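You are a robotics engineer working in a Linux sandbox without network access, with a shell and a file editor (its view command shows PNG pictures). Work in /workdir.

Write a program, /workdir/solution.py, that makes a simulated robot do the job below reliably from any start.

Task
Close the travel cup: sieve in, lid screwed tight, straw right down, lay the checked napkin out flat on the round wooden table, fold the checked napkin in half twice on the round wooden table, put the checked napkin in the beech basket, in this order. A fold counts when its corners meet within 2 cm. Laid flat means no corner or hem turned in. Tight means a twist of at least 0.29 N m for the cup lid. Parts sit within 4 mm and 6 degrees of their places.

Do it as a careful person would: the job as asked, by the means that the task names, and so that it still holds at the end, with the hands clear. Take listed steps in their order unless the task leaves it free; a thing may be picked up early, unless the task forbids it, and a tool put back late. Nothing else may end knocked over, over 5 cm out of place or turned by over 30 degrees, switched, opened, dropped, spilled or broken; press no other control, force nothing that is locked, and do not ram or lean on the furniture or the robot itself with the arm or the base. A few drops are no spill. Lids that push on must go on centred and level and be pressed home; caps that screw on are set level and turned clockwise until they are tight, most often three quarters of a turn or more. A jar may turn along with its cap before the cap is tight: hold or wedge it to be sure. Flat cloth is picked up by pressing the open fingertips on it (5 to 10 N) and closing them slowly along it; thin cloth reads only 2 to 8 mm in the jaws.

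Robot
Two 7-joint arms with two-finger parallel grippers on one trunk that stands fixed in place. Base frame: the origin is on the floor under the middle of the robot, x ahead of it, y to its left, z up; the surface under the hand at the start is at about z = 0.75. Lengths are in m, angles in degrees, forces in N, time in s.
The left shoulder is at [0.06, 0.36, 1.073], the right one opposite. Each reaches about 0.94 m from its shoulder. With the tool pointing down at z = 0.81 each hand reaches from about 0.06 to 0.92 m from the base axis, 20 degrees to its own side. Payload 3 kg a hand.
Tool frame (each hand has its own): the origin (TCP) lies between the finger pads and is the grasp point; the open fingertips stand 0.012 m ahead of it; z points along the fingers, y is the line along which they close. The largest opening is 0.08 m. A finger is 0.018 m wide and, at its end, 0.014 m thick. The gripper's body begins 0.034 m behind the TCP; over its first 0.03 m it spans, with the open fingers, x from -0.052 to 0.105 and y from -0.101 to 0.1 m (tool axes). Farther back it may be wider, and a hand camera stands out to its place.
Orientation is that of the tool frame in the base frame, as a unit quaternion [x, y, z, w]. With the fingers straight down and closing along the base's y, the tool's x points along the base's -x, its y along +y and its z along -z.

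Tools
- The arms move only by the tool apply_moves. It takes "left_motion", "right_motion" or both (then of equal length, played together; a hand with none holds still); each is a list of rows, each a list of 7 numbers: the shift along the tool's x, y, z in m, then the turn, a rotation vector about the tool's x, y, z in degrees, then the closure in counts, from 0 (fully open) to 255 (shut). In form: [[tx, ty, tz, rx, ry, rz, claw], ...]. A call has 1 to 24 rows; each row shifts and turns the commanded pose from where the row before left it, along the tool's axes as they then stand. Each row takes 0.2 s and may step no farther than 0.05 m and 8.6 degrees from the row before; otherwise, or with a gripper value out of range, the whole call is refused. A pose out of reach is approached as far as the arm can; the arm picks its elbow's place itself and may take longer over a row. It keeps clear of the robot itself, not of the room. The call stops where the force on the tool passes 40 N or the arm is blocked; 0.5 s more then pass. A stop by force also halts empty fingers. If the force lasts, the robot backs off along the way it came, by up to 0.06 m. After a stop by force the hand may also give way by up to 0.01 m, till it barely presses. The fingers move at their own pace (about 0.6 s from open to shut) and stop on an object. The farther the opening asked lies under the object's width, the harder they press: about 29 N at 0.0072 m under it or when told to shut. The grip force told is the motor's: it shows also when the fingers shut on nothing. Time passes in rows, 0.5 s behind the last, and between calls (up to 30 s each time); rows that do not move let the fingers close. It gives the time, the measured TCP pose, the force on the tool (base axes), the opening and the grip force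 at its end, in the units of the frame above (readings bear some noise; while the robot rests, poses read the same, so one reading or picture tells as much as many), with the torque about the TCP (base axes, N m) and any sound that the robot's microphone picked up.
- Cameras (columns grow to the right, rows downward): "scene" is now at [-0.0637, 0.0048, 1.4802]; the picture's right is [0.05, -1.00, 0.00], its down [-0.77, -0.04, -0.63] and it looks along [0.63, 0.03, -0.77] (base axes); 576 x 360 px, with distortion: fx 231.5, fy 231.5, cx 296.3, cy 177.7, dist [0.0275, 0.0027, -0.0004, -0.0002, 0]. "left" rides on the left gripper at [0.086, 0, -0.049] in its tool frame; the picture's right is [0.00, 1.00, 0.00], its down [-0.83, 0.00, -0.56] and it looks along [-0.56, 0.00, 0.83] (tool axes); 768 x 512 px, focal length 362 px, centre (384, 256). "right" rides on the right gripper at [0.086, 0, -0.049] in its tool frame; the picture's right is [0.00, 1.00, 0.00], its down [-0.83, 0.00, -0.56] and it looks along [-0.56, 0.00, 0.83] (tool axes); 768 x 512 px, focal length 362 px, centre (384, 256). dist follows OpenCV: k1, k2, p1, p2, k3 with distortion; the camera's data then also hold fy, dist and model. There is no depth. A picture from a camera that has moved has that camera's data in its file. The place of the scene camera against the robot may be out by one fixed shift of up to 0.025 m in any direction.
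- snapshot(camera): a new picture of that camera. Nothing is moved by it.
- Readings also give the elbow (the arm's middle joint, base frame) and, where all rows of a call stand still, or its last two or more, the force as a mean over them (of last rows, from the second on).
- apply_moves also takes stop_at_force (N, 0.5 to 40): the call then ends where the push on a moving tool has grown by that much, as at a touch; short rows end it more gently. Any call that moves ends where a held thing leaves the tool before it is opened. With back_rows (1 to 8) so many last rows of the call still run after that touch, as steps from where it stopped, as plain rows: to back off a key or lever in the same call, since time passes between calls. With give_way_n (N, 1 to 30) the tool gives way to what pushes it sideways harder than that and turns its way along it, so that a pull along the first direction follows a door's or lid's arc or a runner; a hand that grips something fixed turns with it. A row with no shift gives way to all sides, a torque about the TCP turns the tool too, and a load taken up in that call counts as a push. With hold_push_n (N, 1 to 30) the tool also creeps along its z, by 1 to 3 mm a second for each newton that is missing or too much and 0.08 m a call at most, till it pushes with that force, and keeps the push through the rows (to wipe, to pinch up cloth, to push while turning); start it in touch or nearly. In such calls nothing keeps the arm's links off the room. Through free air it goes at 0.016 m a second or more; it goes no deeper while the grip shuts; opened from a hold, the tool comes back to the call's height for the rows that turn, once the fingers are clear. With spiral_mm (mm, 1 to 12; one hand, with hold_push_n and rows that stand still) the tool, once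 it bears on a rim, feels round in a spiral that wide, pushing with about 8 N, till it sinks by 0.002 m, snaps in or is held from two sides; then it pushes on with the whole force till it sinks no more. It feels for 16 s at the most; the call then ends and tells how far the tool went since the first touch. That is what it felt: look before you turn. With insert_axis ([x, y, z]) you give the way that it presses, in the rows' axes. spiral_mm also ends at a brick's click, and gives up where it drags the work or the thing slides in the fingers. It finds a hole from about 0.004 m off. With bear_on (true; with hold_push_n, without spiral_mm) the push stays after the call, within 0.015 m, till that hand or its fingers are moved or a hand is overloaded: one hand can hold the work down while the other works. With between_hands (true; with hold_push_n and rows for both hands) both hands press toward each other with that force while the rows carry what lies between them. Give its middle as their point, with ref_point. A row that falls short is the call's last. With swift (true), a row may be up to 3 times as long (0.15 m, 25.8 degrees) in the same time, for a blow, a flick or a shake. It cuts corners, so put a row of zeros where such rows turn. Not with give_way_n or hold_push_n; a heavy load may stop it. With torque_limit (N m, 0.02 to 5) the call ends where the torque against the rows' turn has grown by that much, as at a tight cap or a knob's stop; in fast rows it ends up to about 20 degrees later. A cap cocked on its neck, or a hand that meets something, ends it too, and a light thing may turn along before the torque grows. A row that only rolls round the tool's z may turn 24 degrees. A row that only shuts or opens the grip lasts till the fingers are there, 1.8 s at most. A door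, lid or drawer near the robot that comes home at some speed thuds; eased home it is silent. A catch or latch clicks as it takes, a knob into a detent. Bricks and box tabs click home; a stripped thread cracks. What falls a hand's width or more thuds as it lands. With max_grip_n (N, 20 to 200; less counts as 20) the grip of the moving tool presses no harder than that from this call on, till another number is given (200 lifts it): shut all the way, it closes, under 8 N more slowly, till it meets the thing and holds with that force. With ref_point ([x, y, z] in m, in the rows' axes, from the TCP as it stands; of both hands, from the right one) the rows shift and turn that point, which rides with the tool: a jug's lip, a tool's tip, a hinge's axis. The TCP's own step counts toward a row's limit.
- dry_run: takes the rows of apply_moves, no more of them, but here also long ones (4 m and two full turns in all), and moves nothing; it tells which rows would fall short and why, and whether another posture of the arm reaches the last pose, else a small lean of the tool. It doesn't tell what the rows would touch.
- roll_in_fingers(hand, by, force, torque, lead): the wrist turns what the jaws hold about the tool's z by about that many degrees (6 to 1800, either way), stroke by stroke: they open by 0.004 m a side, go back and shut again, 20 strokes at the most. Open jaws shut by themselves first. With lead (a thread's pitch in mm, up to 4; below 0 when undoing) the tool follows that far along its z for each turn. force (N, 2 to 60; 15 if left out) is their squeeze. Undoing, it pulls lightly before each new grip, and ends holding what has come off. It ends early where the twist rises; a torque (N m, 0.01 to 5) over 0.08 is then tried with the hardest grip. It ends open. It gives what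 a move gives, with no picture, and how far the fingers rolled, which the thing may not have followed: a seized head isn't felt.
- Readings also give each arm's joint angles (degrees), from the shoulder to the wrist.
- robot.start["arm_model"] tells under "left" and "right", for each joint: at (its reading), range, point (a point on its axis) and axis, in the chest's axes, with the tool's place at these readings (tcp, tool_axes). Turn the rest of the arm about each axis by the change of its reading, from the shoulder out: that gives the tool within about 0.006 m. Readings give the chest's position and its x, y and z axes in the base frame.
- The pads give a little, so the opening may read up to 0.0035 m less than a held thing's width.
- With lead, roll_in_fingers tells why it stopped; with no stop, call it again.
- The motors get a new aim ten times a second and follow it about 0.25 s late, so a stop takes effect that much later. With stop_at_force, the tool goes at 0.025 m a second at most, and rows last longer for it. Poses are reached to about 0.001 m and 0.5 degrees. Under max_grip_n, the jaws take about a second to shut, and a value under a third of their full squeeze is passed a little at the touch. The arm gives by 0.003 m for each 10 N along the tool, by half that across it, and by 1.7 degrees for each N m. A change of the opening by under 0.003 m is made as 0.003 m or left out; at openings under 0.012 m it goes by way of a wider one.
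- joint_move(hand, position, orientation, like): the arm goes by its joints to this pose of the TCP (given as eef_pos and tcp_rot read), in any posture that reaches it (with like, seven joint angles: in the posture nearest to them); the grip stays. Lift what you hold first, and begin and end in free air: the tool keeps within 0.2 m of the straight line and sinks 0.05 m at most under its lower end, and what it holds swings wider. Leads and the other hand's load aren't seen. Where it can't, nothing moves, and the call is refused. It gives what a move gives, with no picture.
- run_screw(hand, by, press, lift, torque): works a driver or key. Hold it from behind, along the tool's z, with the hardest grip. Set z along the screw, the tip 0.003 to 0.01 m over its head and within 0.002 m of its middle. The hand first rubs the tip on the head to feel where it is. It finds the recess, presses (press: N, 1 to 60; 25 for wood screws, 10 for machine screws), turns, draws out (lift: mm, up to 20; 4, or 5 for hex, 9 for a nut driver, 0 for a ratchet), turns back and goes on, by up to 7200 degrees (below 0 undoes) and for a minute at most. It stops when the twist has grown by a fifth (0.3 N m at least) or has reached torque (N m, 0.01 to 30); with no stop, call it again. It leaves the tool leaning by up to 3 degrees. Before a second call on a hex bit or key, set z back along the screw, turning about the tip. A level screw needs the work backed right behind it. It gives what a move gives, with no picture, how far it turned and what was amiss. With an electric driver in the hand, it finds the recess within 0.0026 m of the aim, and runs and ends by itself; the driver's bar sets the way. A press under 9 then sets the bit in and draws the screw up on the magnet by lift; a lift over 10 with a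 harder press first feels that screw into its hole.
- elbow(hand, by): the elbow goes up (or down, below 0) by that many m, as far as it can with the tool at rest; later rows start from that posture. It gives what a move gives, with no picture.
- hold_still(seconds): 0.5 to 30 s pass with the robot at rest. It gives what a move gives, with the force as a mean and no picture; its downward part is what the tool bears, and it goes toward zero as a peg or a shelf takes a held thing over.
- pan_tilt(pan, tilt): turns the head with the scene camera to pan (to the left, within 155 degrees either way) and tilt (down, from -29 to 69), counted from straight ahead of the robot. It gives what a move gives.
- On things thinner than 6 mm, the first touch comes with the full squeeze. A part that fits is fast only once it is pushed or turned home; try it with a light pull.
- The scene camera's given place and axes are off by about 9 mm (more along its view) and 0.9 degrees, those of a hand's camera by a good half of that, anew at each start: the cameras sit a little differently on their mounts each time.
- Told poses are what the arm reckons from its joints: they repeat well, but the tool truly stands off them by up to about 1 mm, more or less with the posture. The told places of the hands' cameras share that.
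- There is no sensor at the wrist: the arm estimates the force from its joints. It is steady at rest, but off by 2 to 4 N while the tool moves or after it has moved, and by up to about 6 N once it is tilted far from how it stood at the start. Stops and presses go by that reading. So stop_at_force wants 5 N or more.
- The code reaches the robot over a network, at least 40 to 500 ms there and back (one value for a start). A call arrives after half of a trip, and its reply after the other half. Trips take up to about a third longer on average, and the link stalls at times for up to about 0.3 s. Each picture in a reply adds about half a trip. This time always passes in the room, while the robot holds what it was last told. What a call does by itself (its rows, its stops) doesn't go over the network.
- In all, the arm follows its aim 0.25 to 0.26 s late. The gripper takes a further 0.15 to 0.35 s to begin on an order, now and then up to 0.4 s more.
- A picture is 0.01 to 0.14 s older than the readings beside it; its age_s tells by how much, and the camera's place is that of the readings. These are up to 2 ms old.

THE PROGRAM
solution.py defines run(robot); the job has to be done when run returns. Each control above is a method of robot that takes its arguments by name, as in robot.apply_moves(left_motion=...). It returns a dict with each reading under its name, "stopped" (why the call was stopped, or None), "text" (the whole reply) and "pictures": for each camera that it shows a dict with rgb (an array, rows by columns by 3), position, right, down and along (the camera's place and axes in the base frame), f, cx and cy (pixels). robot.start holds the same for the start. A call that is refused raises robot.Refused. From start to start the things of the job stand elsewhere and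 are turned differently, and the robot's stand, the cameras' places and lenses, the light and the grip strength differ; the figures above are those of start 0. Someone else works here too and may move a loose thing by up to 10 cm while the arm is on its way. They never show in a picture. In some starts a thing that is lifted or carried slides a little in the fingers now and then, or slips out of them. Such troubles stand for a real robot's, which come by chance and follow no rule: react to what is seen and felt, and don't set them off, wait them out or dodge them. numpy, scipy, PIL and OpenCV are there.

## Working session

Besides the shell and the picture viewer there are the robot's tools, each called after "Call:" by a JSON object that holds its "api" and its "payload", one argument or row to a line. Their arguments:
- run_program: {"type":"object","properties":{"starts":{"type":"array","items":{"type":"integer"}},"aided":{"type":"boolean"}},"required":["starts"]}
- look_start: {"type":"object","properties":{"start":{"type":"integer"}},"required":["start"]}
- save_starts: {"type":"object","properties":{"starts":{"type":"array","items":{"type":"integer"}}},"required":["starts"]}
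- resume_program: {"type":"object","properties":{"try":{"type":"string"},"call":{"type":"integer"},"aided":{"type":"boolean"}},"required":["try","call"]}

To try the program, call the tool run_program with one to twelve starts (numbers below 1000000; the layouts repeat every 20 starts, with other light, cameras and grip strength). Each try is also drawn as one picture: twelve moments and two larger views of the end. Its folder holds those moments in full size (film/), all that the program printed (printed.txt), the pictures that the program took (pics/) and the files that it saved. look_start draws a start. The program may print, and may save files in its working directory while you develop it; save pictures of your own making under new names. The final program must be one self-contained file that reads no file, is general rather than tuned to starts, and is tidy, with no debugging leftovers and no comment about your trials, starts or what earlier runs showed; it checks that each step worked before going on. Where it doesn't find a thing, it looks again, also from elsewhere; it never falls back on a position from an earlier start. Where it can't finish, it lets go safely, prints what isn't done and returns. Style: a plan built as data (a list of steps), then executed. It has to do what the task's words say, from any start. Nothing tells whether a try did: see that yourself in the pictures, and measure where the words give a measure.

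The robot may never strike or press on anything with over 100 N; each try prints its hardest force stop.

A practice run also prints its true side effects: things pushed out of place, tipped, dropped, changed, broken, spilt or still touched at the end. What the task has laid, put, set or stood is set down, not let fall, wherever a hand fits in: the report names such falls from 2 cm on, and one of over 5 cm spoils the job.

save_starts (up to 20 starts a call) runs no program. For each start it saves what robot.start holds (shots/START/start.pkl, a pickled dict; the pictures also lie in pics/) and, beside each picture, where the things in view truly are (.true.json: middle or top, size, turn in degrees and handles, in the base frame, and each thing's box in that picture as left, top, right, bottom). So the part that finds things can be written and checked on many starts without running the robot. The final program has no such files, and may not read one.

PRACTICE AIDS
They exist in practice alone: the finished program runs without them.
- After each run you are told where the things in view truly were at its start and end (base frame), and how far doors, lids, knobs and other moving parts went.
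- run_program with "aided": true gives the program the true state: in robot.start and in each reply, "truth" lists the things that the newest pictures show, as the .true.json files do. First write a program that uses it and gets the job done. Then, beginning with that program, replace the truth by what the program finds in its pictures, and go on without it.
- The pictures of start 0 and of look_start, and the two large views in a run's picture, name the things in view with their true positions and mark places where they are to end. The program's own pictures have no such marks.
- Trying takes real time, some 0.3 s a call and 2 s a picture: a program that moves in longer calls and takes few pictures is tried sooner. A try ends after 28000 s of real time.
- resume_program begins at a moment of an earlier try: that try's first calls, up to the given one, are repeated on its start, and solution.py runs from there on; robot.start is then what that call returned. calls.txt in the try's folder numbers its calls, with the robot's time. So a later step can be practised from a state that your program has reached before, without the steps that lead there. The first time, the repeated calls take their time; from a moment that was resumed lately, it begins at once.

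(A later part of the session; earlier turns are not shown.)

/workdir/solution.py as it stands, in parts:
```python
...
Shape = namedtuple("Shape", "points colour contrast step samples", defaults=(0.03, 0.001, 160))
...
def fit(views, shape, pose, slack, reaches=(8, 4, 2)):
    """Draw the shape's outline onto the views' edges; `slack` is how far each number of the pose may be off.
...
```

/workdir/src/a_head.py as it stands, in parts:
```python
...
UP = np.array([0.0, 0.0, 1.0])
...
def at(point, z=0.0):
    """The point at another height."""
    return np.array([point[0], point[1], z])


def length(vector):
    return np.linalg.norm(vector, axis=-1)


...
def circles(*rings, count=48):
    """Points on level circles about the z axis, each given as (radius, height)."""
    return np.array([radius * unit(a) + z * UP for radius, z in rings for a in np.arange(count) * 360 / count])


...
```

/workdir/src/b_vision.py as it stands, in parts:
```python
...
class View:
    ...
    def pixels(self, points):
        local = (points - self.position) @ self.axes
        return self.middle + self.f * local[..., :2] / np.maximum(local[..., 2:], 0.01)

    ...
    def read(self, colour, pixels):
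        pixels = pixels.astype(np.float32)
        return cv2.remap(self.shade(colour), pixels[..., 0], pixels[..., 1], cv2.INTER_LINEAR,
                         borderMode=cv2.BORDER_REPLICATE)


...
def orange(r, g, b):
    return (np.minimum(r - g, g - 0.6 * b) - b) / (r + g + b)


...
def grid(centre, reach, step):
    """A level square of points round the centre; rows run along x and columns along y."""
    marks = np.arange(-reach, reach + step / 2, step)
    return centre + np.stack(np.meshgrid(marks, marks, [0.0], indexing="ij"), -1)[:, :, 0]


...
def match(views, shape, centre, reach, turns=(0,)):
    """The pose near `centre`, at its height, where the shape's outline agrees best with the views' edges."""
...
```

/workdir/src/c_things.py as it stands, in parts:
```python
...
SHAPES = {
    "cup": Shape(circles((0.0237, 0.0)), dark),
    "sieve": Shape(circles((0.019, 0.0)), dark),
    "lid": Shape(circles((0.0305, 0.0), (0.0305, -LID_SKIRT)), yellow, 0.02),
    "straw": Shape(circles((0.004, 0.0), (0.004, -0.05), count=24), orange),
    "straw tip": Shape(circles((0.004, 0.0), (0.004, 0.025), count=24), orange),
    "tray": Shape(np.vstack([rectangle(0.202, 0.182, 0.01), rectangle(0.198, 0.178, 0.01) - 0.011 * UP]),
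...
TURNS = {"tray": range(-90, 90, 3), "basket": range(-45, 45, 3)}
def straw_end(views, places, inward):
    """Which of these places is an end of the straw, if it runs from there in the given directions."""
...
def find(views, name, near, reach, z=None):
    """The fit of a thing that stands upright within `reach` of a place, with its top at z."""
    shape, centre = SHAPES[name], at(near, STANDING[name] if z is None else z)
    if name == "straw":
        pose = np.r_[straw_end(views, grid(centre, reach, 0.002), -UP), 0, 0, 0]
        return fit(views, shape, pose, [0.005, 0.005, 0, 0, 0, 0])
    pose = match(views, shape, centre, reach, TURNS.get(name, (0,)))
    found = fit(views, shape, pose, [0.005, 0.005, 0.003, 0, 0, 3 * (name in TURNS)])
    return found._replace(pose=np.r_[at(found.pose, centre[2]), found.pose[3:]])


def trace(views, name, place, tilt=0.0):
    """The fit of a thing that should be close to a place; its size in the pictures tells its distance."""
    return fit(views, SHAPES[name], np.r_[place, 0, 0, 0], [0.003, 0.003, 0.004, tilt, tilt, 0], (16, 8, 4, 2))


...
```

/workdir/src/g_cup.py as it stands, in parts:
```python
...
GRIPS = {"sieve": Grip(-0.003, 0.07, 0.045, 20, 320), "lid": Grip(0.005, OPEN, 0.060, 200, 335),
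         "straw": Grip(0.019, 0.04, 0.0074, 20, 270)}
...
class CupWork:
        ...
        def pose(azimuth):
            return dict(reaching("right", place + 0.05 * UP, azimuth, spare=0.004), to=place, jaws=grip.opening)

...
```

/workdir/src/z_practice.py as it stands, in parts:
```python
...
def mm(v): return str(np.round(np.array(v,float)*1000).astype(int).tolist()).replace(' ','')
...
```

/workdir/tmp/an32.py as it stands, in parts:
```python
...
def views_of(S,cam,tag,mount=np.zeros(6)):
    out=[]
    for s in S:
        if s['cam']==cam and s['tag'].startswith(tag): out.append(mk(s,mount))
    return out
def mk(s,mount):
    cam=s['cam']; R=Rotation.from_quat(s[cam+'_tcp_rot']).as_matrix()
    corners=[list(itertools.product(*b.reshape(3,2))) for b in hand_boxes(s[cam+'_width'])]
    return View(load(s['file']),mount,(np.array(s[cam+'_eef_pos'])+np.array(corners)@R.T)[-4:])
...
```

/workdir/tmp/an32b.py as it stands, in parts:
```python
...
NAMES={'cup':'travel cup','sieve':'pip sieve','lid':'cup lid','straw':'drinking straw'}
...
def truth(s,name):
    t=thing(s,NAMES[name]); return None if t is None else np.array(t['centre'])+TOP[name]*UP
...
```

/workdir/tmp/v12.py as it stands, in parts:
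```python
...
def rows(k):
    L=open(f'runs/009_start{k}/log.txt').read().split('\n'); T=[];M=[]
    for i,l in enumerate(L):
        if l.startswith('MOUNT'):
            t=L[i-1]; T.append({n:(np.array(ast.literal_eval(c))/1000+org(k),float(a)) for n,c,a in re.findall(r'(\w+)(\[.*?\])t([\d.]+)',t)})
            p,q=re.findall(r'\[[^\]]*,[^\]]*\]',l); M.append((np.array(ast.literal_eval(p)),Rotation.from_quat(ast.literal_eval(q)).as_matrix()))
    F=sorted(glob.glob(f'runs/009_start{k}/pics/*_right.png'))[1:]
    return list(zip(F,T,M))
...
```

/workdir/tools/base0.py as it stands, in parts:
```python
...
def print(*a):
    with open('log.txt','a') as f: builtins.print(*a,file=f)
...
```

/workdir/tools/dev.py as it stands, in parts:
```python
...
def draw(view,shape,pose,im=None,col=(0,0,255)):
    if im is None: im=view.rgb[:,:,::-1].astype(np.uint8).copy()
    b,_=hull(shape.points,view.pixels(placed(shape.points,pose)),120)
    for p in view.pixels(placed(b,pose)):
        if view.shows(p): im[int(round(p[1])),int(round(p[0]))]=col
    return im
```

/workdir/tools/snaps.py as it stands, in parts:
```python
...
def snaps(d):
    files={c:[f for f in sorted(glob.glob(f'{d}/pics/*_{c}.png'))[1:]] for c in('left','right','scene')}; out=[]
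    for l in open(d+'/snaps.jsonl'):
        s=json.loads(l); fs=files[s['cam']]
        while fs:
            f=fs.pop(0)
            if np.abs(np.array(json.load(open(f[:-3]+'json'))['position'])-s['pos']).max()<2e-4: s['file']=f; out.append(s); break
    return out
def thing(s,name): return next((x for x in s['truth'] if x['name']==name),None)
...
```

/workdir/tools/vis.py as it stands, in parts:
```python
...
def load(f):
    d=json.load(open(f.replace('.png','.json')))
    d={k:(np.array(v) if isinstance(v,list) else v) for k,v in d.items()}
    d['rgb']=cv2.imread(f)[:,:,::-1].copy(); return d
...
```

View /workdir/tmp/m.png

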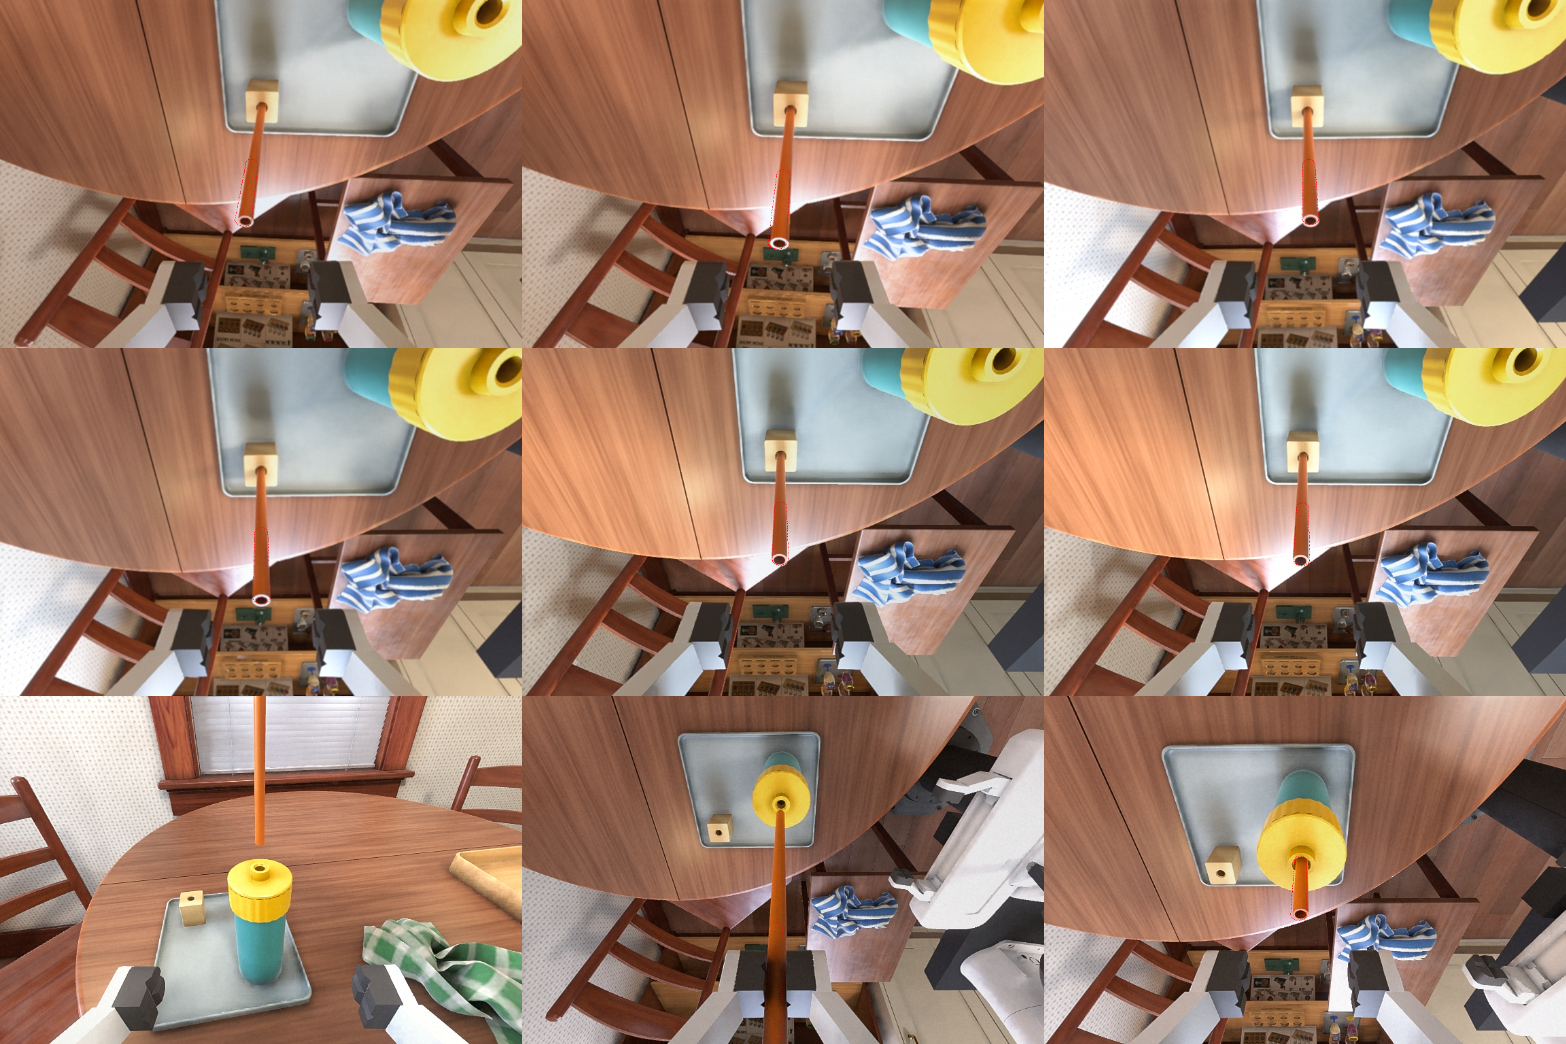

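```bash
cd /workdir; cat > tmp/st2.py <<'E'
import sys; sys.path.insert(0,"/workdir/tmp")
from an32b import *
M=pickle.load(open('/workdir/tmp/mounts32.pkl','rb')); rows=[]
for k in (0,1,2,3,4,5,8,10,14,15):
    S=snaps(f'/workdir/runs/032_start{k}'); ims=[]
    L=[s for s in S if s['cam']=='right' and truth(s,'straw') is not None and truth(s,'straw')[2]<.95]
    pick=[s for s in L if s['tag'].startswith('calib')][1:5]+[s for s in L if s['tag'].startswith('hover<pick<ins')][:1]+[s for s in L if s['tag'].startswith('expect<pick<ins')][:2]+[s for s in L if s['tag'].startswith(('is_straw','search'))][-1:]
    for s in pick:
        v=mk(s,M[k,'right']); T=truth(s,'straw'); g=grid(T,.012,.00025); px=v.pixels(g).astype(np.float32)
        im=cv2.remap(v.rgb,px[...,0],px[...,1],cv2.INTER_CUBIC)[:,:,::-1]; o=np.clip(v.read(orange,px)*600+100,0,255).astype(np.uint8)
        ims.append(np.hstack([im,np.dstack([o]*3)]))
    ims+=[ims[0]*0]*(8-len(ims)); rows.append(np.hstack(ims))
cv2.imwrite('tmp/m.png',np.vstack(rows))
E
python3 tmp/st2.py
```

```text
(no output)
```

View /workdir/tmp/m.png

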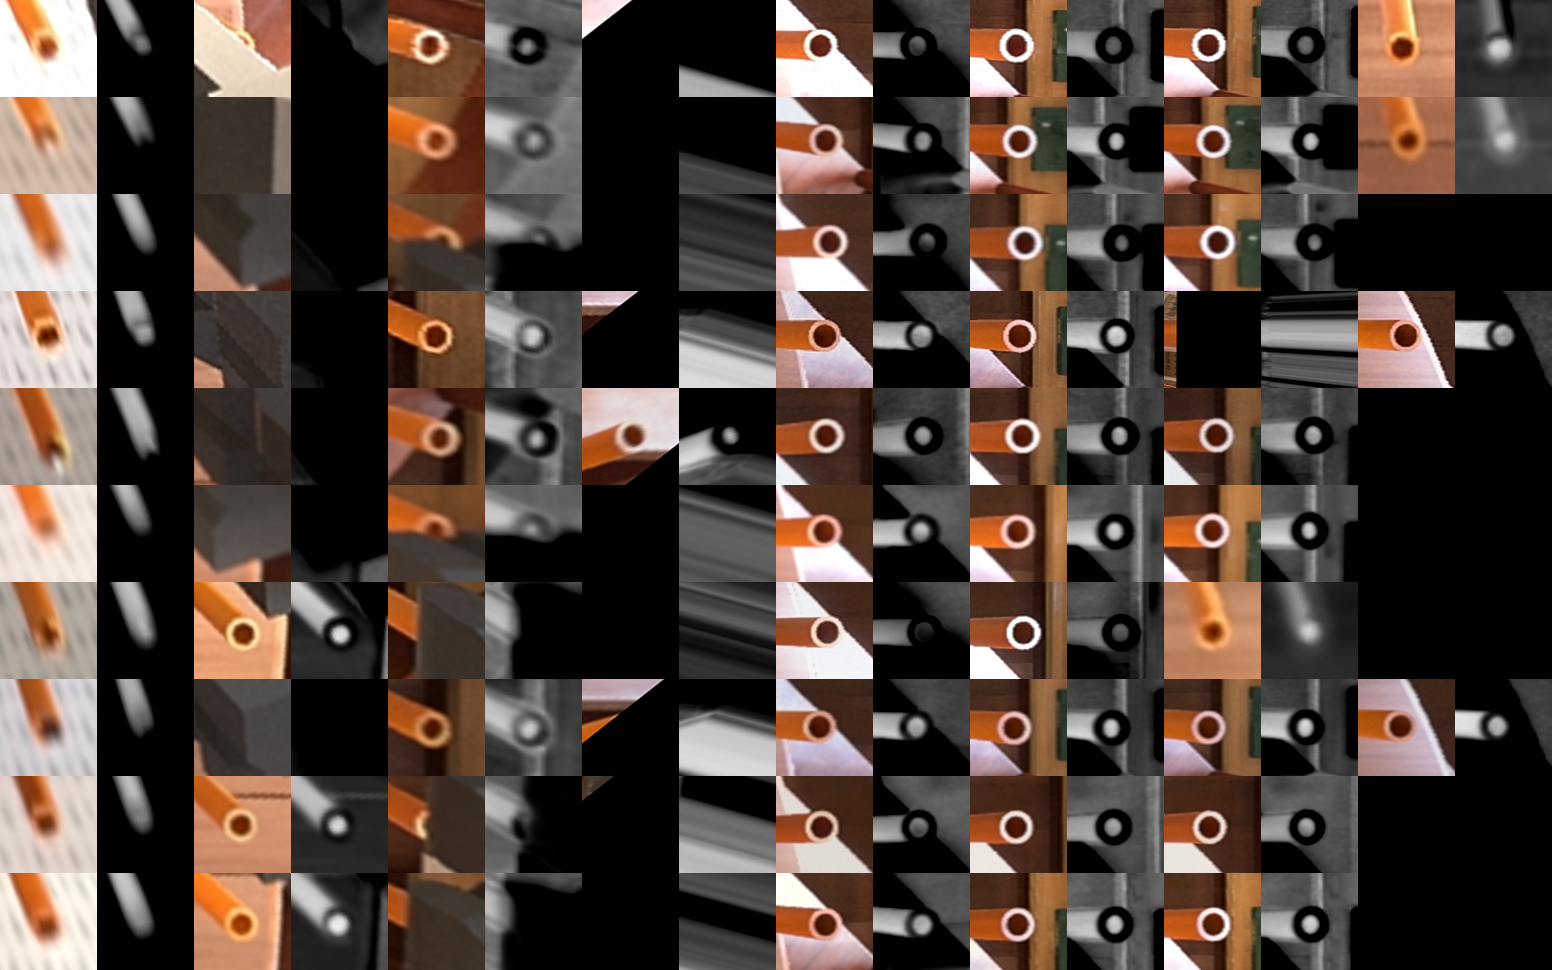

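```bash
cd /workdir; python3 - <<'E'
p='src/c_things.py'; s=open(p).read()
s=s.replace('''    "straw": Shape(circles((0.004, 0.0), (0.004, -0.05), count=24), orange),
''','''    "straw": Shape(circles((0.0029, 0.0), count=24), dark, 0.03, 0.0004, 60),
    "straw shaft": Shape(circles((0.004, 0.0), (0.004, -0.05), count=24), orange),
''')
old=s[s.index('    if name == "straw":'):s.index('    pose = match(views, shape')]
s=s.replace(old,'''    if name == "straw":
        centre, reach = straw_end(views, grid(centre, reach, 0.002), -UP), 0.016
''')
s=s.replace('''    found = fit(views, shape, pose, [0.005, 0.005, 0.003, 0, 0, 3 * (name in TURNS)])
''','''    reaches = (3, 2) if name == "straw" else (8, 4, 2)
    found = fit(views, shape, pose, [0.005, 0.005, 0.001, 0, 0, 3 * (name in TURNS)], reaches)
''')
open(p,'w').write(s)
E
cat > tmp/st3.py <<'E'
import sys; sys.path.insert(0,"/workdir/tmp")
from an32b import *
M=pickle.load(open('/workdir/tmp/mounts32.pkl','rb')); rows=[]
for k in K21:
    S=snaps(f'/workdir/runs/032_start{k}'); V=views_of(S,'right','calib',M[k,'right']); O=org(k)
    line=f'{k} survey'
    for name,T in dict(cup=(.611,-.141),sieve=(.708,-.143),lid=(.611,-.054),straw=(.711,-.056),tray=(.656,-.101),basket=(.651,-.656),table=(.833,-.381)).items():
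        f=find(V,name,O+((.55,-.38,0) if name in('basket','table') else (.61,-.14,0)),.5 if name in('basket','table') else .2); line+=f' {name}{mm(f.pose[:2]-O[:2]-T,0)}{np.sort(f.support)[-2:].round(1)}'
    print(line); line='    '
    for s in S:
        if s['cam']=='right' and truth(s,'straw') is not None and truth(s,'straw')[2]<.95 and s['tag'].startswith(('hover<pick<ins','expect<pick<ins','is_straw','search')):
            v=mk(s,M[k,'right']); T=truth(s,'straw')
            f=find([v],'straw',T+(.01,0,0),.12,T[2]) if not s['tag'].startswith('expect') else trace([v],'straw shaft',T) if s['right_eef_pos'][2]<.94 else find([v],'straw',T,.002)
            line+=f" {s['tag'][0]}{mm(f.pose[:2]-T[:2],0)}{f.support[0]:.1f}"
    print(line[:330])
E
python3 tmp/st3.py
```

```text
0 survey cup[0,-1][1. 1.] sieve[0,-1][1. 1.] lid[0,-1][0.9 0.9] straw[0,-1][0.6 0.8] tray[0,-1][1. 1.] basket[0,-1][1. 1.] table[0,-2][0.8 1. ]
     h[0,9]1.0 e[0,11]1.0 h[0,10]1.0 s[-100,-75]1.0 h[0,9]1.0 e[0,11]1.0 e[0,7]0.9 h[0,10]1.0 e[0,10]1.0
1 survey cup[-1,1][1. 1.] sieve[-1,1][1. 1.] lid[-1,1][0.9 1. ] straw[-1,0][0.6 0.8] tray[-1,1][1. 1.] basket[-1,1][0.6 1. ] table[-2,0][0.8 1. ]
     h[1,17]1.0 e[0,13]1.0 h[2,19]1.0 s[-1,0]0.7 h[2,16]1.0 e[0,8]1.0 h[2,17]1.0 s[-1,0]0.7 h[1,15]1.0 e[0,15]1.0
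2 survey cup[0,1][1. 1.] sieve[0,1][1. 1.] lid[0,1][1. 1.] straw[2,1][0.4 0.6] tray[0,1][1. 1.] basket[0,2][0.7 1. ] table[0,1][0.8 1. ]
     h[0,17]1.0 e[0,16]1.0 h[0,20]1.0 e[0,21]1.0 h[0,21]1.0 e[1,21]1.0
3 survey cup[0,0][1. 1.] sieve[-1,0][1. 1.] lid[-1,0][1. 1.] straw[0,0][1. 1.] tray[-1,0][1. 1.] basket[-1,1][0.8 0.9] table[-1,0][0.9 1. ]
     h[-1,4]1.0 e[-1,5]1.0 e[-1,3]0.9 i[-1,5]1.0 h[-1,5]1.0 e[0,5]1.0 h[-1,4]1.0 e[-1,6]1.0
4 survey cup[0,0][1. 1.] sieve[1,0][1. 1.] lid[1,0][0.9 1. ] straw[1,-1][0.8 1. ] tray[1,0][0.9 1. ] basket[1,0][0.7 0.8] table[2,0][0.9 1. ]
     h[-1,7]1.0 h[0,9]1.0 e[0,12]1.0 h[0,12]1.0 e[-1,14]1.0 h[0,11]1.0 e[0,12]1.0
5 survey cup[0,0][1. 1.] sieve[0,0][1. 1.] lid[-1,1][1. 1.] straw[1,1][0.5 0.6] tray[-1,0][1. 1.] basket[0,0][0.6 1. ] table[-1,-1][0.9 1. ]
     h[-1,13]1.0 e[-1,7]1.0 h[-1,15]1.0 e[-1,18]1.0 h[-1,16]1.0 e[-1,13]1.0
6 survey cup[0,0][1. 1.] sieve[0,0][1. 1.] lid[-1,0][1. 1.] straw[0,0][1. 1.] tray[0,0][0.9 1. ] basket[0,2][0.7 0.9] table[0,0][1. 1.]
    
8 survey cup[0,0][1. 1.] sieve[0,0][1. 1.] lid[0,0][1. 1.] straw[1,0][0.8 0.9] tray[0,0][0.9 1. ] basket[0,1][0.7 0.8] table[-1,0][0.9 0.9]
     h[0,6]1.0 s[10,1]1.0 h[1,6]1.0 s[-102,-73]1.0 s[-82,-91]1.0 s[0,0]1.0 h[1,6]1.0 e[1,10]1.0 h[1,9]1.0 s[10,2]1.0 s[-88,-89]0.8 s[0,0]1.0 h[1,8]1.0 s[9,2]1.0 h[1,8]1.0 s[-102,-75]0.8 s[-83,-90]1.0 s[0,0]1.0 h[1,8]1.0 s[-102,-76]0.9 s[-81,-91]1.0 s[0,0]1.0 h[1,7]1.0 s[-102,-75]0.9 s[-74,-93]1.0 s[0,0]1.0 h[1,7]1.0 s[10,2]1.0 s
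9 survey cup[-1,0][1. 1.] sieve[-1,-1][1. 1.] lid[-1,-1][1. 1.] straw[0,-1][0.8 0.8] tray[-1,-1][0.9 1. ] basket[-2,-1][0.6 0.8] table[-2,-3][0.9 0.9]
    
10 survey cup[0,-1][1. 1.] sieve[0,-1][1. 1.] lid[0,0][1. 1.] straw[1,0][0.6 0.8] tray[0,-1][1. 1.] basket[0,1][0.6 0.8] table[1,-1][0.9 1. ]
     h[1,11]1.0 e[1,12]1.0 h[1,12]1.0 e[1,12]1.0 e[0,3]0.9 i[1,10]1.0
14 survey cup[1,0][1. 1.] sieve[0,0][1. 1.] lid[0,0][1. 1.] straw[1,0][0.8 0.9] tray[0,0][1. 1.] basket[1,4][0.7 0.9] table[1,0][1. 1.]
     h[0,12]1.0 e[0,13]1.0 h[0,11]1.0 e[0,12]1.0 h[1,11]1.0 e[0,13]1.0
15 survey cup[0,0][1. 1.] sieve[0,0][1. 1.] lid[0,0][1. 1.] straw[1,-1][0.9 0.9] tray[0,0][0.9 1. ] basket[0,1][0.8 0.9] table[0,0][0.9 0.9]
     h[2,11]1.0 e[1,12]1.0 h[3,13]1.0 e[1,11]1.0 h[3,13]1.0 e[1,12]1.0
```

```bash
cd /workdir; sed -n 8,50p src/c_things.py
```

```text
# The pose of a thing is that of the middle of its rim or top.
SHAPES = {
    "cup": Shape(circles((0.0237, 0.0)), dark),
    "sieve": Shape(circles((0.019, 0.0)), dark),
    "lid": Shape(circles((0.0305, 0.0), (0.0305, -LID_SKIRT)), yellow, 0.02),
    "straw": Shape(circles((0.0029, 0.0), count=24), dark, 0.03, 0.0004, 60),
    "straw shaft": Shape(circles((0.004, 0.0), (0.004, -0.05), count=24), orange),
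    "straw tip": Shape(circles((0.004, 0.0), (0.004, 0.025), count=24), orange),
    "tray": Shape(np.vstack([rectangle(0.202, 0.182, 0.01), rectangle(0.198, 0.178, 0.01) - 0.011 * UP]),
                  grey, 0.03, 0.002),
    "basket": Shape(rectangle(0.232, 0.232, 0.02), pale, 0.015, 0.002),
    "table": Shape(circles((TABLE_RADIUS, 0.0), count=240), light, 0.02, 0.004, 900),
}
STANDING = {"cup": TRAY_FLOOR + CUP_HEIGHT, "sieve": TRAY_FLOOR + SIEVE_HEIGHT, "lid": TRAY_FLOOR + LID_SKIRT,
            "straw": TRAY_FLOOR + STRAW_LENGTH, "tray": TABLE + 0.011, "basket": TABLE + 0.038, "table": TABLE}
TURNS = {"tray": range(-90, 90, 3), "basket": range(-45, 45, 3)}


def straw_end(views, places, inward):
    """Which of these places is an end of the straw, if it runs from there in the given directions."""
    votes = 0
    for view, run in itertools.product(views, np.r_[-0.022:-0.005:0.004, 0.002:0.03:0.005, 0.03:0.14:0.015]):
        pixels = view.pixels(places + run * inward)
        votes = votes + np.sign(run) * view.shows(pixels) * np.clip(view.read(orange, pixels), 0, 0.1)
    return places[np.unravel_index(votes.argmax(), votes.shape)]


def find(views, name, near, reach, z=None):
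    """The fit of a thing that stands upright within `reach` of a place, with its top at z."""
    shape, centre = SHAPES[name], at(near, STANDING[name] if z is None else z)
    if name == "straw":
        centre, reach = straw_end(views, grid(centre, reach, 0.002), -UP), 0.016
    pose = match(views, shape, centre, reach, TURNS.get(name, (0,)))
    reaches = (3, 2) if name == "straw" else (8, 4, 2)
    found = fit(views, shape, pose, [0.005, 0.005, 0.001, 0, 0, 3 * (name in TURNS)], reaches)
    return found._replace(pose=np.r_[at(found.pose, centre[2]), found.pose[3:]])


def trace(views, name, place, tilt=0.0):
    """The fit of a thing that should be close to a place; its size in the pictures tells its distance."""
    return fit(views, SHAPES[name], np.r_[place, 0, 0, 0], [0.003, 0.003, 0.004, tilt, tilt, 0], (16, 8, 4, 2))
```

```bash
cd /workdir; cat > tmp/st4.py <<'E'
import sys; sys.path.insert(0,"/workdir/tmp")
from an32b import *
M=pickle.load(open('/workdir/tmp/mounts32.pkl','rb'))
S=snaps(f'/workdir/runs/032_start2'); s=[s for s in S if s['tag'].startswith('hover<pick<ins')][0]; v=mk(s,M[2,'right']); T=truth(s,'straw')
c=straw_end([v],grid(T,.12,.002),-UP); print(mm(c-T)); p=match([v],SHAPES['straw'],c,.016); print(mm(p[:3]-T)); f=fit([v],SHAPES['straw'],p,[.005,.005,.001,0,0,0],(3,2)); print(mm(f.pose[:3]-T),f.support)
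p=match([v],SHAPES['straw'],T,.016); print(mm(p[:3]-T)); print(find.__code__.co_filename, len(SHAPES['straw'].points))
E
python3 tmp/st4.py
```

```text
[0.0,-8.0,0.0]
[-0.1,1.5,0.0]
[-0.4,17.1,-15.8] [1.]
[-0.1,1.5,0.0]
/workdir/src/c_things.py 24
```

```bash
cd /workdir; python3 - <<'E'
p='src/c_things.py'; s=open(p).read()
s=s.replace('''    found = fit(views, shape, pose, [0.005, 0.005, 0.001, 0, 0, 3 * (name in TURNS)], reaches)
    return found._replace(pose=np.r_[at(found.pose, centre[2]), found.pose[3:]])
''','''    return fit(views, shape, pose, [0.005, 0.005, 0, 0, 0, 3 * (name in TURNS)], reaches)
''').replace('(0.0029, 0.0)','(0.0027, 0.0)')
open(p,'w').write(s)
E
python3 tmp/st3.py; cat > tmp/an32c.py <<'E'
import sys; sys.path.insert(0,"/workdir/tmp")
from an32b import *
M=pickle.load(open('/workdir/tmp/mounts32.pkl','rb')); R={}
for k in K21:
    S=snaps(f'/workdir/runs/032_start{k}')
    for s in S:
        if s['cam']!='right' or not s['tag'].startswith(('hover','seat','is_seat','expect','hold_cup','is_lid','straw_tip')): continue
        v=mk(s,M[k,'right']); held=s['right_width']<.065; tag=s['tag'].split('<')[0]
        for name in('cup','sieve','lid'):
            T=truth(s,name)
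            if T is None or thing(s,NAMES[name])['tilt']>2: continue
            if name=='cup' and (truth(s,'sieve') is None or .85<truth(s,'sieve')[2]<.9): continue
            if name=='sieve' and truth(s,'lid') is not None and .85<truth(s,'lid')[2]<.91: continue
            if held and T[2]>.93:
                f=trace([v],name,np.array(s['right_eef_pos'])+GRIPS[name].depth*UP,1.5); R.setdefault(('held',name),[]).append(np.r_[1000*(f.pose[:3]-T),f.support[0],k,s['call']])
            else:
                p=v.pixels(T)
                if not(40<p[0]<728 and 30<p[1]<480): continue
                f=find([v],name,T,.05,T[2]); R.setdefault((tag,name,T[2]>.88),[]).append(np.r_[1000*(f.pose[:3]-T),f.support[0],k,s['call']])
for key,a in sorted(R.items(),key=str):
    a=np.array(a); e=length(a[:,:2]); print(key,len(a),'err med/90/max',np.percentile(e,[50,90,100]).round(1),'z',a[:,2].mean().round(1),'sup',np.percentile(a[:,3],[0,10,50]).round(2),'worst',a[e.argmax(),4:],a[a[:,3].argmin(),4:])
E
python3 tmp/an32c.py
```

```text
0 survey cup[0,-1][1. 1.] sieve[0,-1][1. 1.] lid[0,0][0.9 0.9] straw[0,-1][0.8 1. ] tray[0,-1][0.9 1. ] basket[0,-1][1. 1.] table[0,-2][0.8 1. ]
     h[-1,-1]1.0 e[-1,0]1.0 h[-1,-1]1.0 s[-100,-75]1.0 h[-1,0]1.0 e[-1,-1]1.0 e[0,7]0.9 h[0,-1]1.0 e[-1,-1]1.0
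1 survey cup[-1,1][1. 1.] sieve[-1,0][1. 1.] lid[-1,1][0.9 1. ] straw[-2,-1][0.7 0.8] tray[-1,1][0.9 1. ] basket[-1,1][0.6 1. ] table[0,0][0.8 1. ]
     h[-1,0]1.0 e[-1,0]1.0 h[-1,1]1.0 s[-1,1]0.8 h[-1,0]1.0 e[-1,0]1.0 h[-1,0]1.0 s[-1,0]1.0 h[-1,1]1.0 e[-1,0]1.0
2 survey cup[0,1][1. 1.] sieve[0,1][1. 1.] lid[1,2][1. 1.] straw[1,1][0.4 0.6] tray[0,1][1. 1.] basket[0,0][0.6 0.8] table[0,1][0.8 1. ]
     h[0,1]1.0 e[0,2]1.0 h[0,1]1.0 e[0,2]1.0 h[0,2]1.0 e[0,2]0.8
3 survey cup[0,0][1. 1.] sieve[-1,0][1. 1.] lid[0,1][1. 1.] straw[-1,0][1. 1.] tray[-1,0][1. 1.] basket[0,0][0.8 0.9] table[-1,0][1. 1.]
     h[-1,0]1.0 e[-1,0]1.0 e[-1,3]0.9 i[-1,0]1.0 h[-1,0]1.0 e[0,5]1.0 h[-1,0]1.0 e[-1,5]1.0
4 survey cup[0,0][1. 1.] sieve[1,0][1. 1.] lid[1,1][0.8 0.9] straw[0,0][0.9 0.9] tray[1,0][0.9 1. ] basket[1,-1][0.5 0.8] table[1,1][0.8 1. ]
     h[0,0]1.0 h[0,0]1.0 e[0,1]1.0 h[0,1]1.0 e[0,1]1.0 h[0,1]1.0 e[0,1]1.0
5 survey cup[0,0][1. 1.] sieve[0,-1][1. 1.] lid[0,1][1. 1.] straw[0,-1][0.6 0.6] tray[-1,0][1. 1.] basket[0,-1][0.6 1. ] table[-1,-1][1. 1.]
     h[0,0]1.0 e[0,0]1.0 h[-1,0]1.0 e[-1,0]1.0 h[0,0]1.0 e[-1,0]1.0
6 survey cup[0,0][1. 1.] sieve[0,0][1. 1.] lid[0,1][0.9 1. ] straw[0,0][1. 1.] tray[0,0][0.9 1. ] basket[1,0][0.5 0.8] table[0,0][1. 1.]
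    
8 survey cup[0,1][1. 1.] sieve[0,0][1. 1.] lid[1,1][0.8 0.9] straw[1,0][0.8 1. ] tray[0,0][0.9 1. ] basket[0,0][0.7 0.9] table[0,0][0.9 0.9]
     h[0,1]1.0 s[1,0]1.0 h[1,1]1.0 s[-102,-74]0.9 s[-88,-89]0.8 s[0,0]1.0 h[0,1]1.0 e[1,1]1.0 h[0,1]1.0 s[1,0]1.0 s[-87,-89]1.0 s[0,0]1.0 h[0,1]1.0 s[1,0]1.0 h[1,1]1.0 s[-101,-76]0.7 s[-87,-88]0.7 s[0,0]1.0 h[0,1]1.0 s[-102,-76]0.8 s[-87,-89]0.7 s[0,0]1.0 h[1,1]1.0 s[-102,-75]0.9 s[-86,-89]1.0 s[0,0]1.0 h[1,1]1.0 s[1,0]1.0 s[-87
9 survey cup[-1,0][1. 1.] sieve[-1,-1][1. 1.] lid[-1,0][1. 1.] straw[-1,-1][0.8 1. ] tray[-1,-1][0.9 1. ] basket[-2,-2][0.6 0.8] table[-2,-3][0.9 0.9]
    
10 survey cup[0,-1][1. 1.] sieve[0,-1][1. 1.] lid[0,0][1. 1.] straw[0,0][0.8 0.8] tray[0,-1][0.9 1. ] basket[1,-2][0.4 0.8] table[0,-1][0.9 1. ]
     h[0,-1]1.0 e[0,-1]1.0 h[0,-1]1.0 e[0,-1]1.0 e[0,3]0.9 i[0,-1]1.0
14 survey cup[1,0][1. 1.] sieve[0,0][1. 1.] lid[0,1][1. 1.] straw[0,-1][0.8 1. ] tray[0,0][1. 1.] basket[1,1][0.4 0.8] table[1,0][1. 1.]
     h[1,-1]1.0 e[1,-1]1.0 h[1,-1]1.0 e[1,-1]1.0 h[1,-1]1.0 e[1,0]1.0
15 survey cup[0,0][1. 1.] sieve[0,0][1. 1.] lid[1,1][0.9 1. ] straw[1,0][0.8 1. ] tray[1,0][0.9 1. ] basket[0,1][0.8 0.9] table[0,0][0.9 0.9]
     h[1,0]1.0 e[1,0]1.0 h[1,0]1.0 e[1,0]1.0 h[1,0]1.0 e[1,0]1.0
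('expect', 'lid', np.False_) 24 err med/90/max [ 1.  22.9 58.2] z 0.0 sup [0.01 0.14 0.75] worst [ 0. 68.] [ 0. 39.]
('expect', 'lid', np.True_) 52 err med/90/max [1.2 1.7 2.6] z 0.0 sup [0.56 0.78 0.91] worst [ 2. 66.] [ 8. 66.]
('expect', 'sieve', np.False_) 34 err med/90/max [ 1.   1.6 11. ] z 0.0 sup [0.14 0.64 0.83] worst [ 9. 39.] [ 9. 39.]
('held', 'lid') 13 err med/90/max [1.5 1.8 2.3] z 0.5 sup [0.85 0.89 0.93] worst [10. 65.] [ 5. 53.]
('held', 'sieve') 22 err med/90/max [2.3 2.8 5. ] z 1.0 sup [0.35 0.77 0.81] worst [ 9. 65.] [ 9. 65.]
('hold_cup', 'lid', np.True_) 10 err med/90/max [0.8 1.8 1.8] z 0.0 sup [0.77 0.83 0.93] worst [14. 72.] [ 1. 72.]
('hover', 'cup', np.False_) 20 err med/90/max [0.9 1.7 2.1] z 0.0 sup [0.96 1.   1.  ] worst [ 9. 35.] [ 6. 65.]
('hover', 'lid', np.False_) 32 err med/90/max [ 1.3  2.7 22.3] z 0.0 sup [0.22 0.71 0.98] worst [ 8. 30.] [ 4. 30.]
('hover', 'lid', np.True_) 20 err med/90/max [1.1 1.5 2.4] z 0.0 sup [0.72 0.84 0.88] worst [ 2. 60.] [  4. 127.]
('hover', 'sieve', np.False_) 22 err med/90/max [0.8 1.3 2. ] z 0.0 sup [0.98 0.99 1.  ] worst [ 9. 35.] [ 4. 39.]
('hover', 'sieve', np.True_) 10 err med/90/max [1.  1.6 2. ] z 0.0 sup [0.53 0.54 0.6 ] worst [ 2. 45.] [ 4. 61.]
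('is_lid_tight', 'lid', np.True_) 10 err med/90/max [1.  1.7 1.9] z 0.0 sup [0.67 0.69 0.83] worst [  1. 106.] [  2. 154.]
('is_seated', 'lid', np.False_) 10 err med/90/max [1.2 1.9 2. ] z 0.0 sup [0.61 0.7  0.75] worst [ 2. 43.] [ 0. 79.]
('is_seated', 'lid', np.True_) 10 err med/90/max [1.1 1.7 1.7] z 0.0 sup [0.78 0.8  0.86] worst [ 3. 58.] [ 8. 58.]
('is_seated', 'sieve', np.True_) 10 err med/90/max [1.  1.3 1.9] z 0.0 sup [0.93 0.99 1.  ] worst [ 2. 43.] [ 4. 59.]
('seat', 'cup', np.False_) 32 err med/90/max [0.8 1.5 1.8] z 0.0 sup [0.79 0.99 1.  ] worst [ 4. 47.] [ 4. 51.]
('seat', 'lid', np.False_) 30 err med/90/max [0.9 2.  2.5] z 0.0 sup [0.85 0.88 0.95] worst [ 4. 54.] [ 8. 38.]
('seat', 'sieve', np.True_) 13 err med/90/max [1.2 1.3 1.5] z 0.0 sup [0.87 0.92 1.  ] worst [ 2. 53.] [ 3. 53.]
('straw_tip', 'lid', np.True_) 4 err med/90/max [1.5 1.9 2. ] z 0.0 sup [0.92 0.92 0.94] worst [ 10. 163.] [  3. 120.]
```

```bash
cd /workdir; sed -i 's|return (np.minimum(r - g, g - 0.6 \* b) - b) / (r + g + b)|return (np.min([r - g, g - 0.6 * b, 2.5 * r - 3.5 * g], 0) - b) / (r + g + b)|' src/b_vision.py; python3 tmp/st3.py | grep -v survey | cut -c1-250; cat > tmp/sv1.py <<'E'
import sys; sys.path.insert(0,"/workdir/tmp")
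from an32b import *
M=pickle.load(open('/workdir/tmp/mounts32.pkl','rb')); ims=[]
for k,c in ((0,45),(2,38),(9,51),(6,73),(4,47),(10,38)):
    s=[s for s in snaps(f'/workdir/runs/032_start{k}') if s['call']==c][0]; v=mk(s,M[k,'right']); T=truth(s,'sieve')
    f=trace([v],'sieve',np.array(s['right_eef_pos'])+GRIPS['sieve'].depth*UP,1.5); print(mm(f.pose[:3]-T),mm(T-s['right_eef_pos']))
    im=draw(v,SHAPES['sieve'],f.pose); im=draw(v,SHAPES['sieve'],np.r_[T,0,0,0],im,(0,255,0)); ims.append(cv2.resize(im[250:,250:512],None,fx=2,fy=2,interpolation=cv2.INTER_NEAREST))
cv2.imwrite('tmp/m.png',np.vstack([np.hstack(ims[i:i+3]) for i in(0,3)]))
E
python3 tmp/sv1.py
```

```text
     h[-1,-1]1.0 e[-1,0]1.0 h[-1,-1]1.0 s[0,-1]1.0 h[-1,0]1.0 e[-1,-1]1.0 e[-1,-3]0.8 h[0,-1]1.0 e[-1,-1]1.0
     h[-1,0]1.0 e[-1,0]1.0 h[-1,1]1.0 s[-1,1]0.8 h[-1,0]1.0 e[-1,0]1.0 h[-1,0]1.0 s[-1,0]1.0 h[-1,1]1.0 e[-1,0]1.0
     h[0,1]1.0 e[0,2]1.0 h[0,1]1.0 e[0,2]1.0 h[0,2]1.0 e[0,2]0.8
     h[-1,0]1.0 e[-1,0]1.0 e[-1,-1]0.8 i[-1,0]1.0 h[-1,0]1.0 e[0,5]1.0 h[-1,0]1.0 e[-1,5]1.0
     h[0,0]1.0 h[0,0]1.0 e[0,1]1.0 h[0,1]1.0 e[0,1]1.0 h[0,1]1.0 e[0,1]1.0
     h[0,0]1.0 e[0,0]1.0 h[-1,0]1.0 e[-1,0]1.0 h[0,0]1.0 e[-1,0]1.0
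    
     h[0,1]1.0 s[1,0]1.0 h[1,1]1.0 s[1,0]1.0 s[0,1]1.0 s[0,0]1.0 h[0,1]1.0 e[1,1]1.0 h[0,1]1.0 s[1,0]1.0 s[0,1]1.0 s[0,0]1.0 h[0,1]1.0 s[1,0]1.0 h[1,1]1.0 s[1,0]1.0 s[1,-43]0.8 s[0,0]1.0 h[0,1]1.0 s[1,0]1.0 s[-87,-89]0.7 s[0,0]1.0 h[1,1]1.0 s[1,0]1.0
    
     h[0,-1]1.0 e[0,-1]1.0 h[0,-1]1.0 e[0,-1]1.0 e[0,-2]0.9 i[0,-1]1.0
     h[1,-1]1.0 e[1,-1]1.0 h[1,-1]1.0 e[1,-1]1.0 h[1,-1]1.0 e[1,0]1.0
     h[1,0]1.0 e[1,0]1.0 h[1,0]1.0 e[1,0]1.0 h[1,0]1.0 e[1,0]1.0
[-2.0,-2.0,1.2] [1.4,2.1,-2.4]
[0.3,-0.1,0.6] [0.1,0.1,-2.6]
[3.8,-1.1,2.6] [2.2,1.4,-2.9]
[-1.1,-1.4,1.1] [2.9,2.2,-3.1]
[1.5,-0.6,1.1] [-1.0,-0.3,-2.3]
[1.2,-2.2,0.5] [-1.3,1.2,-2.7]
```

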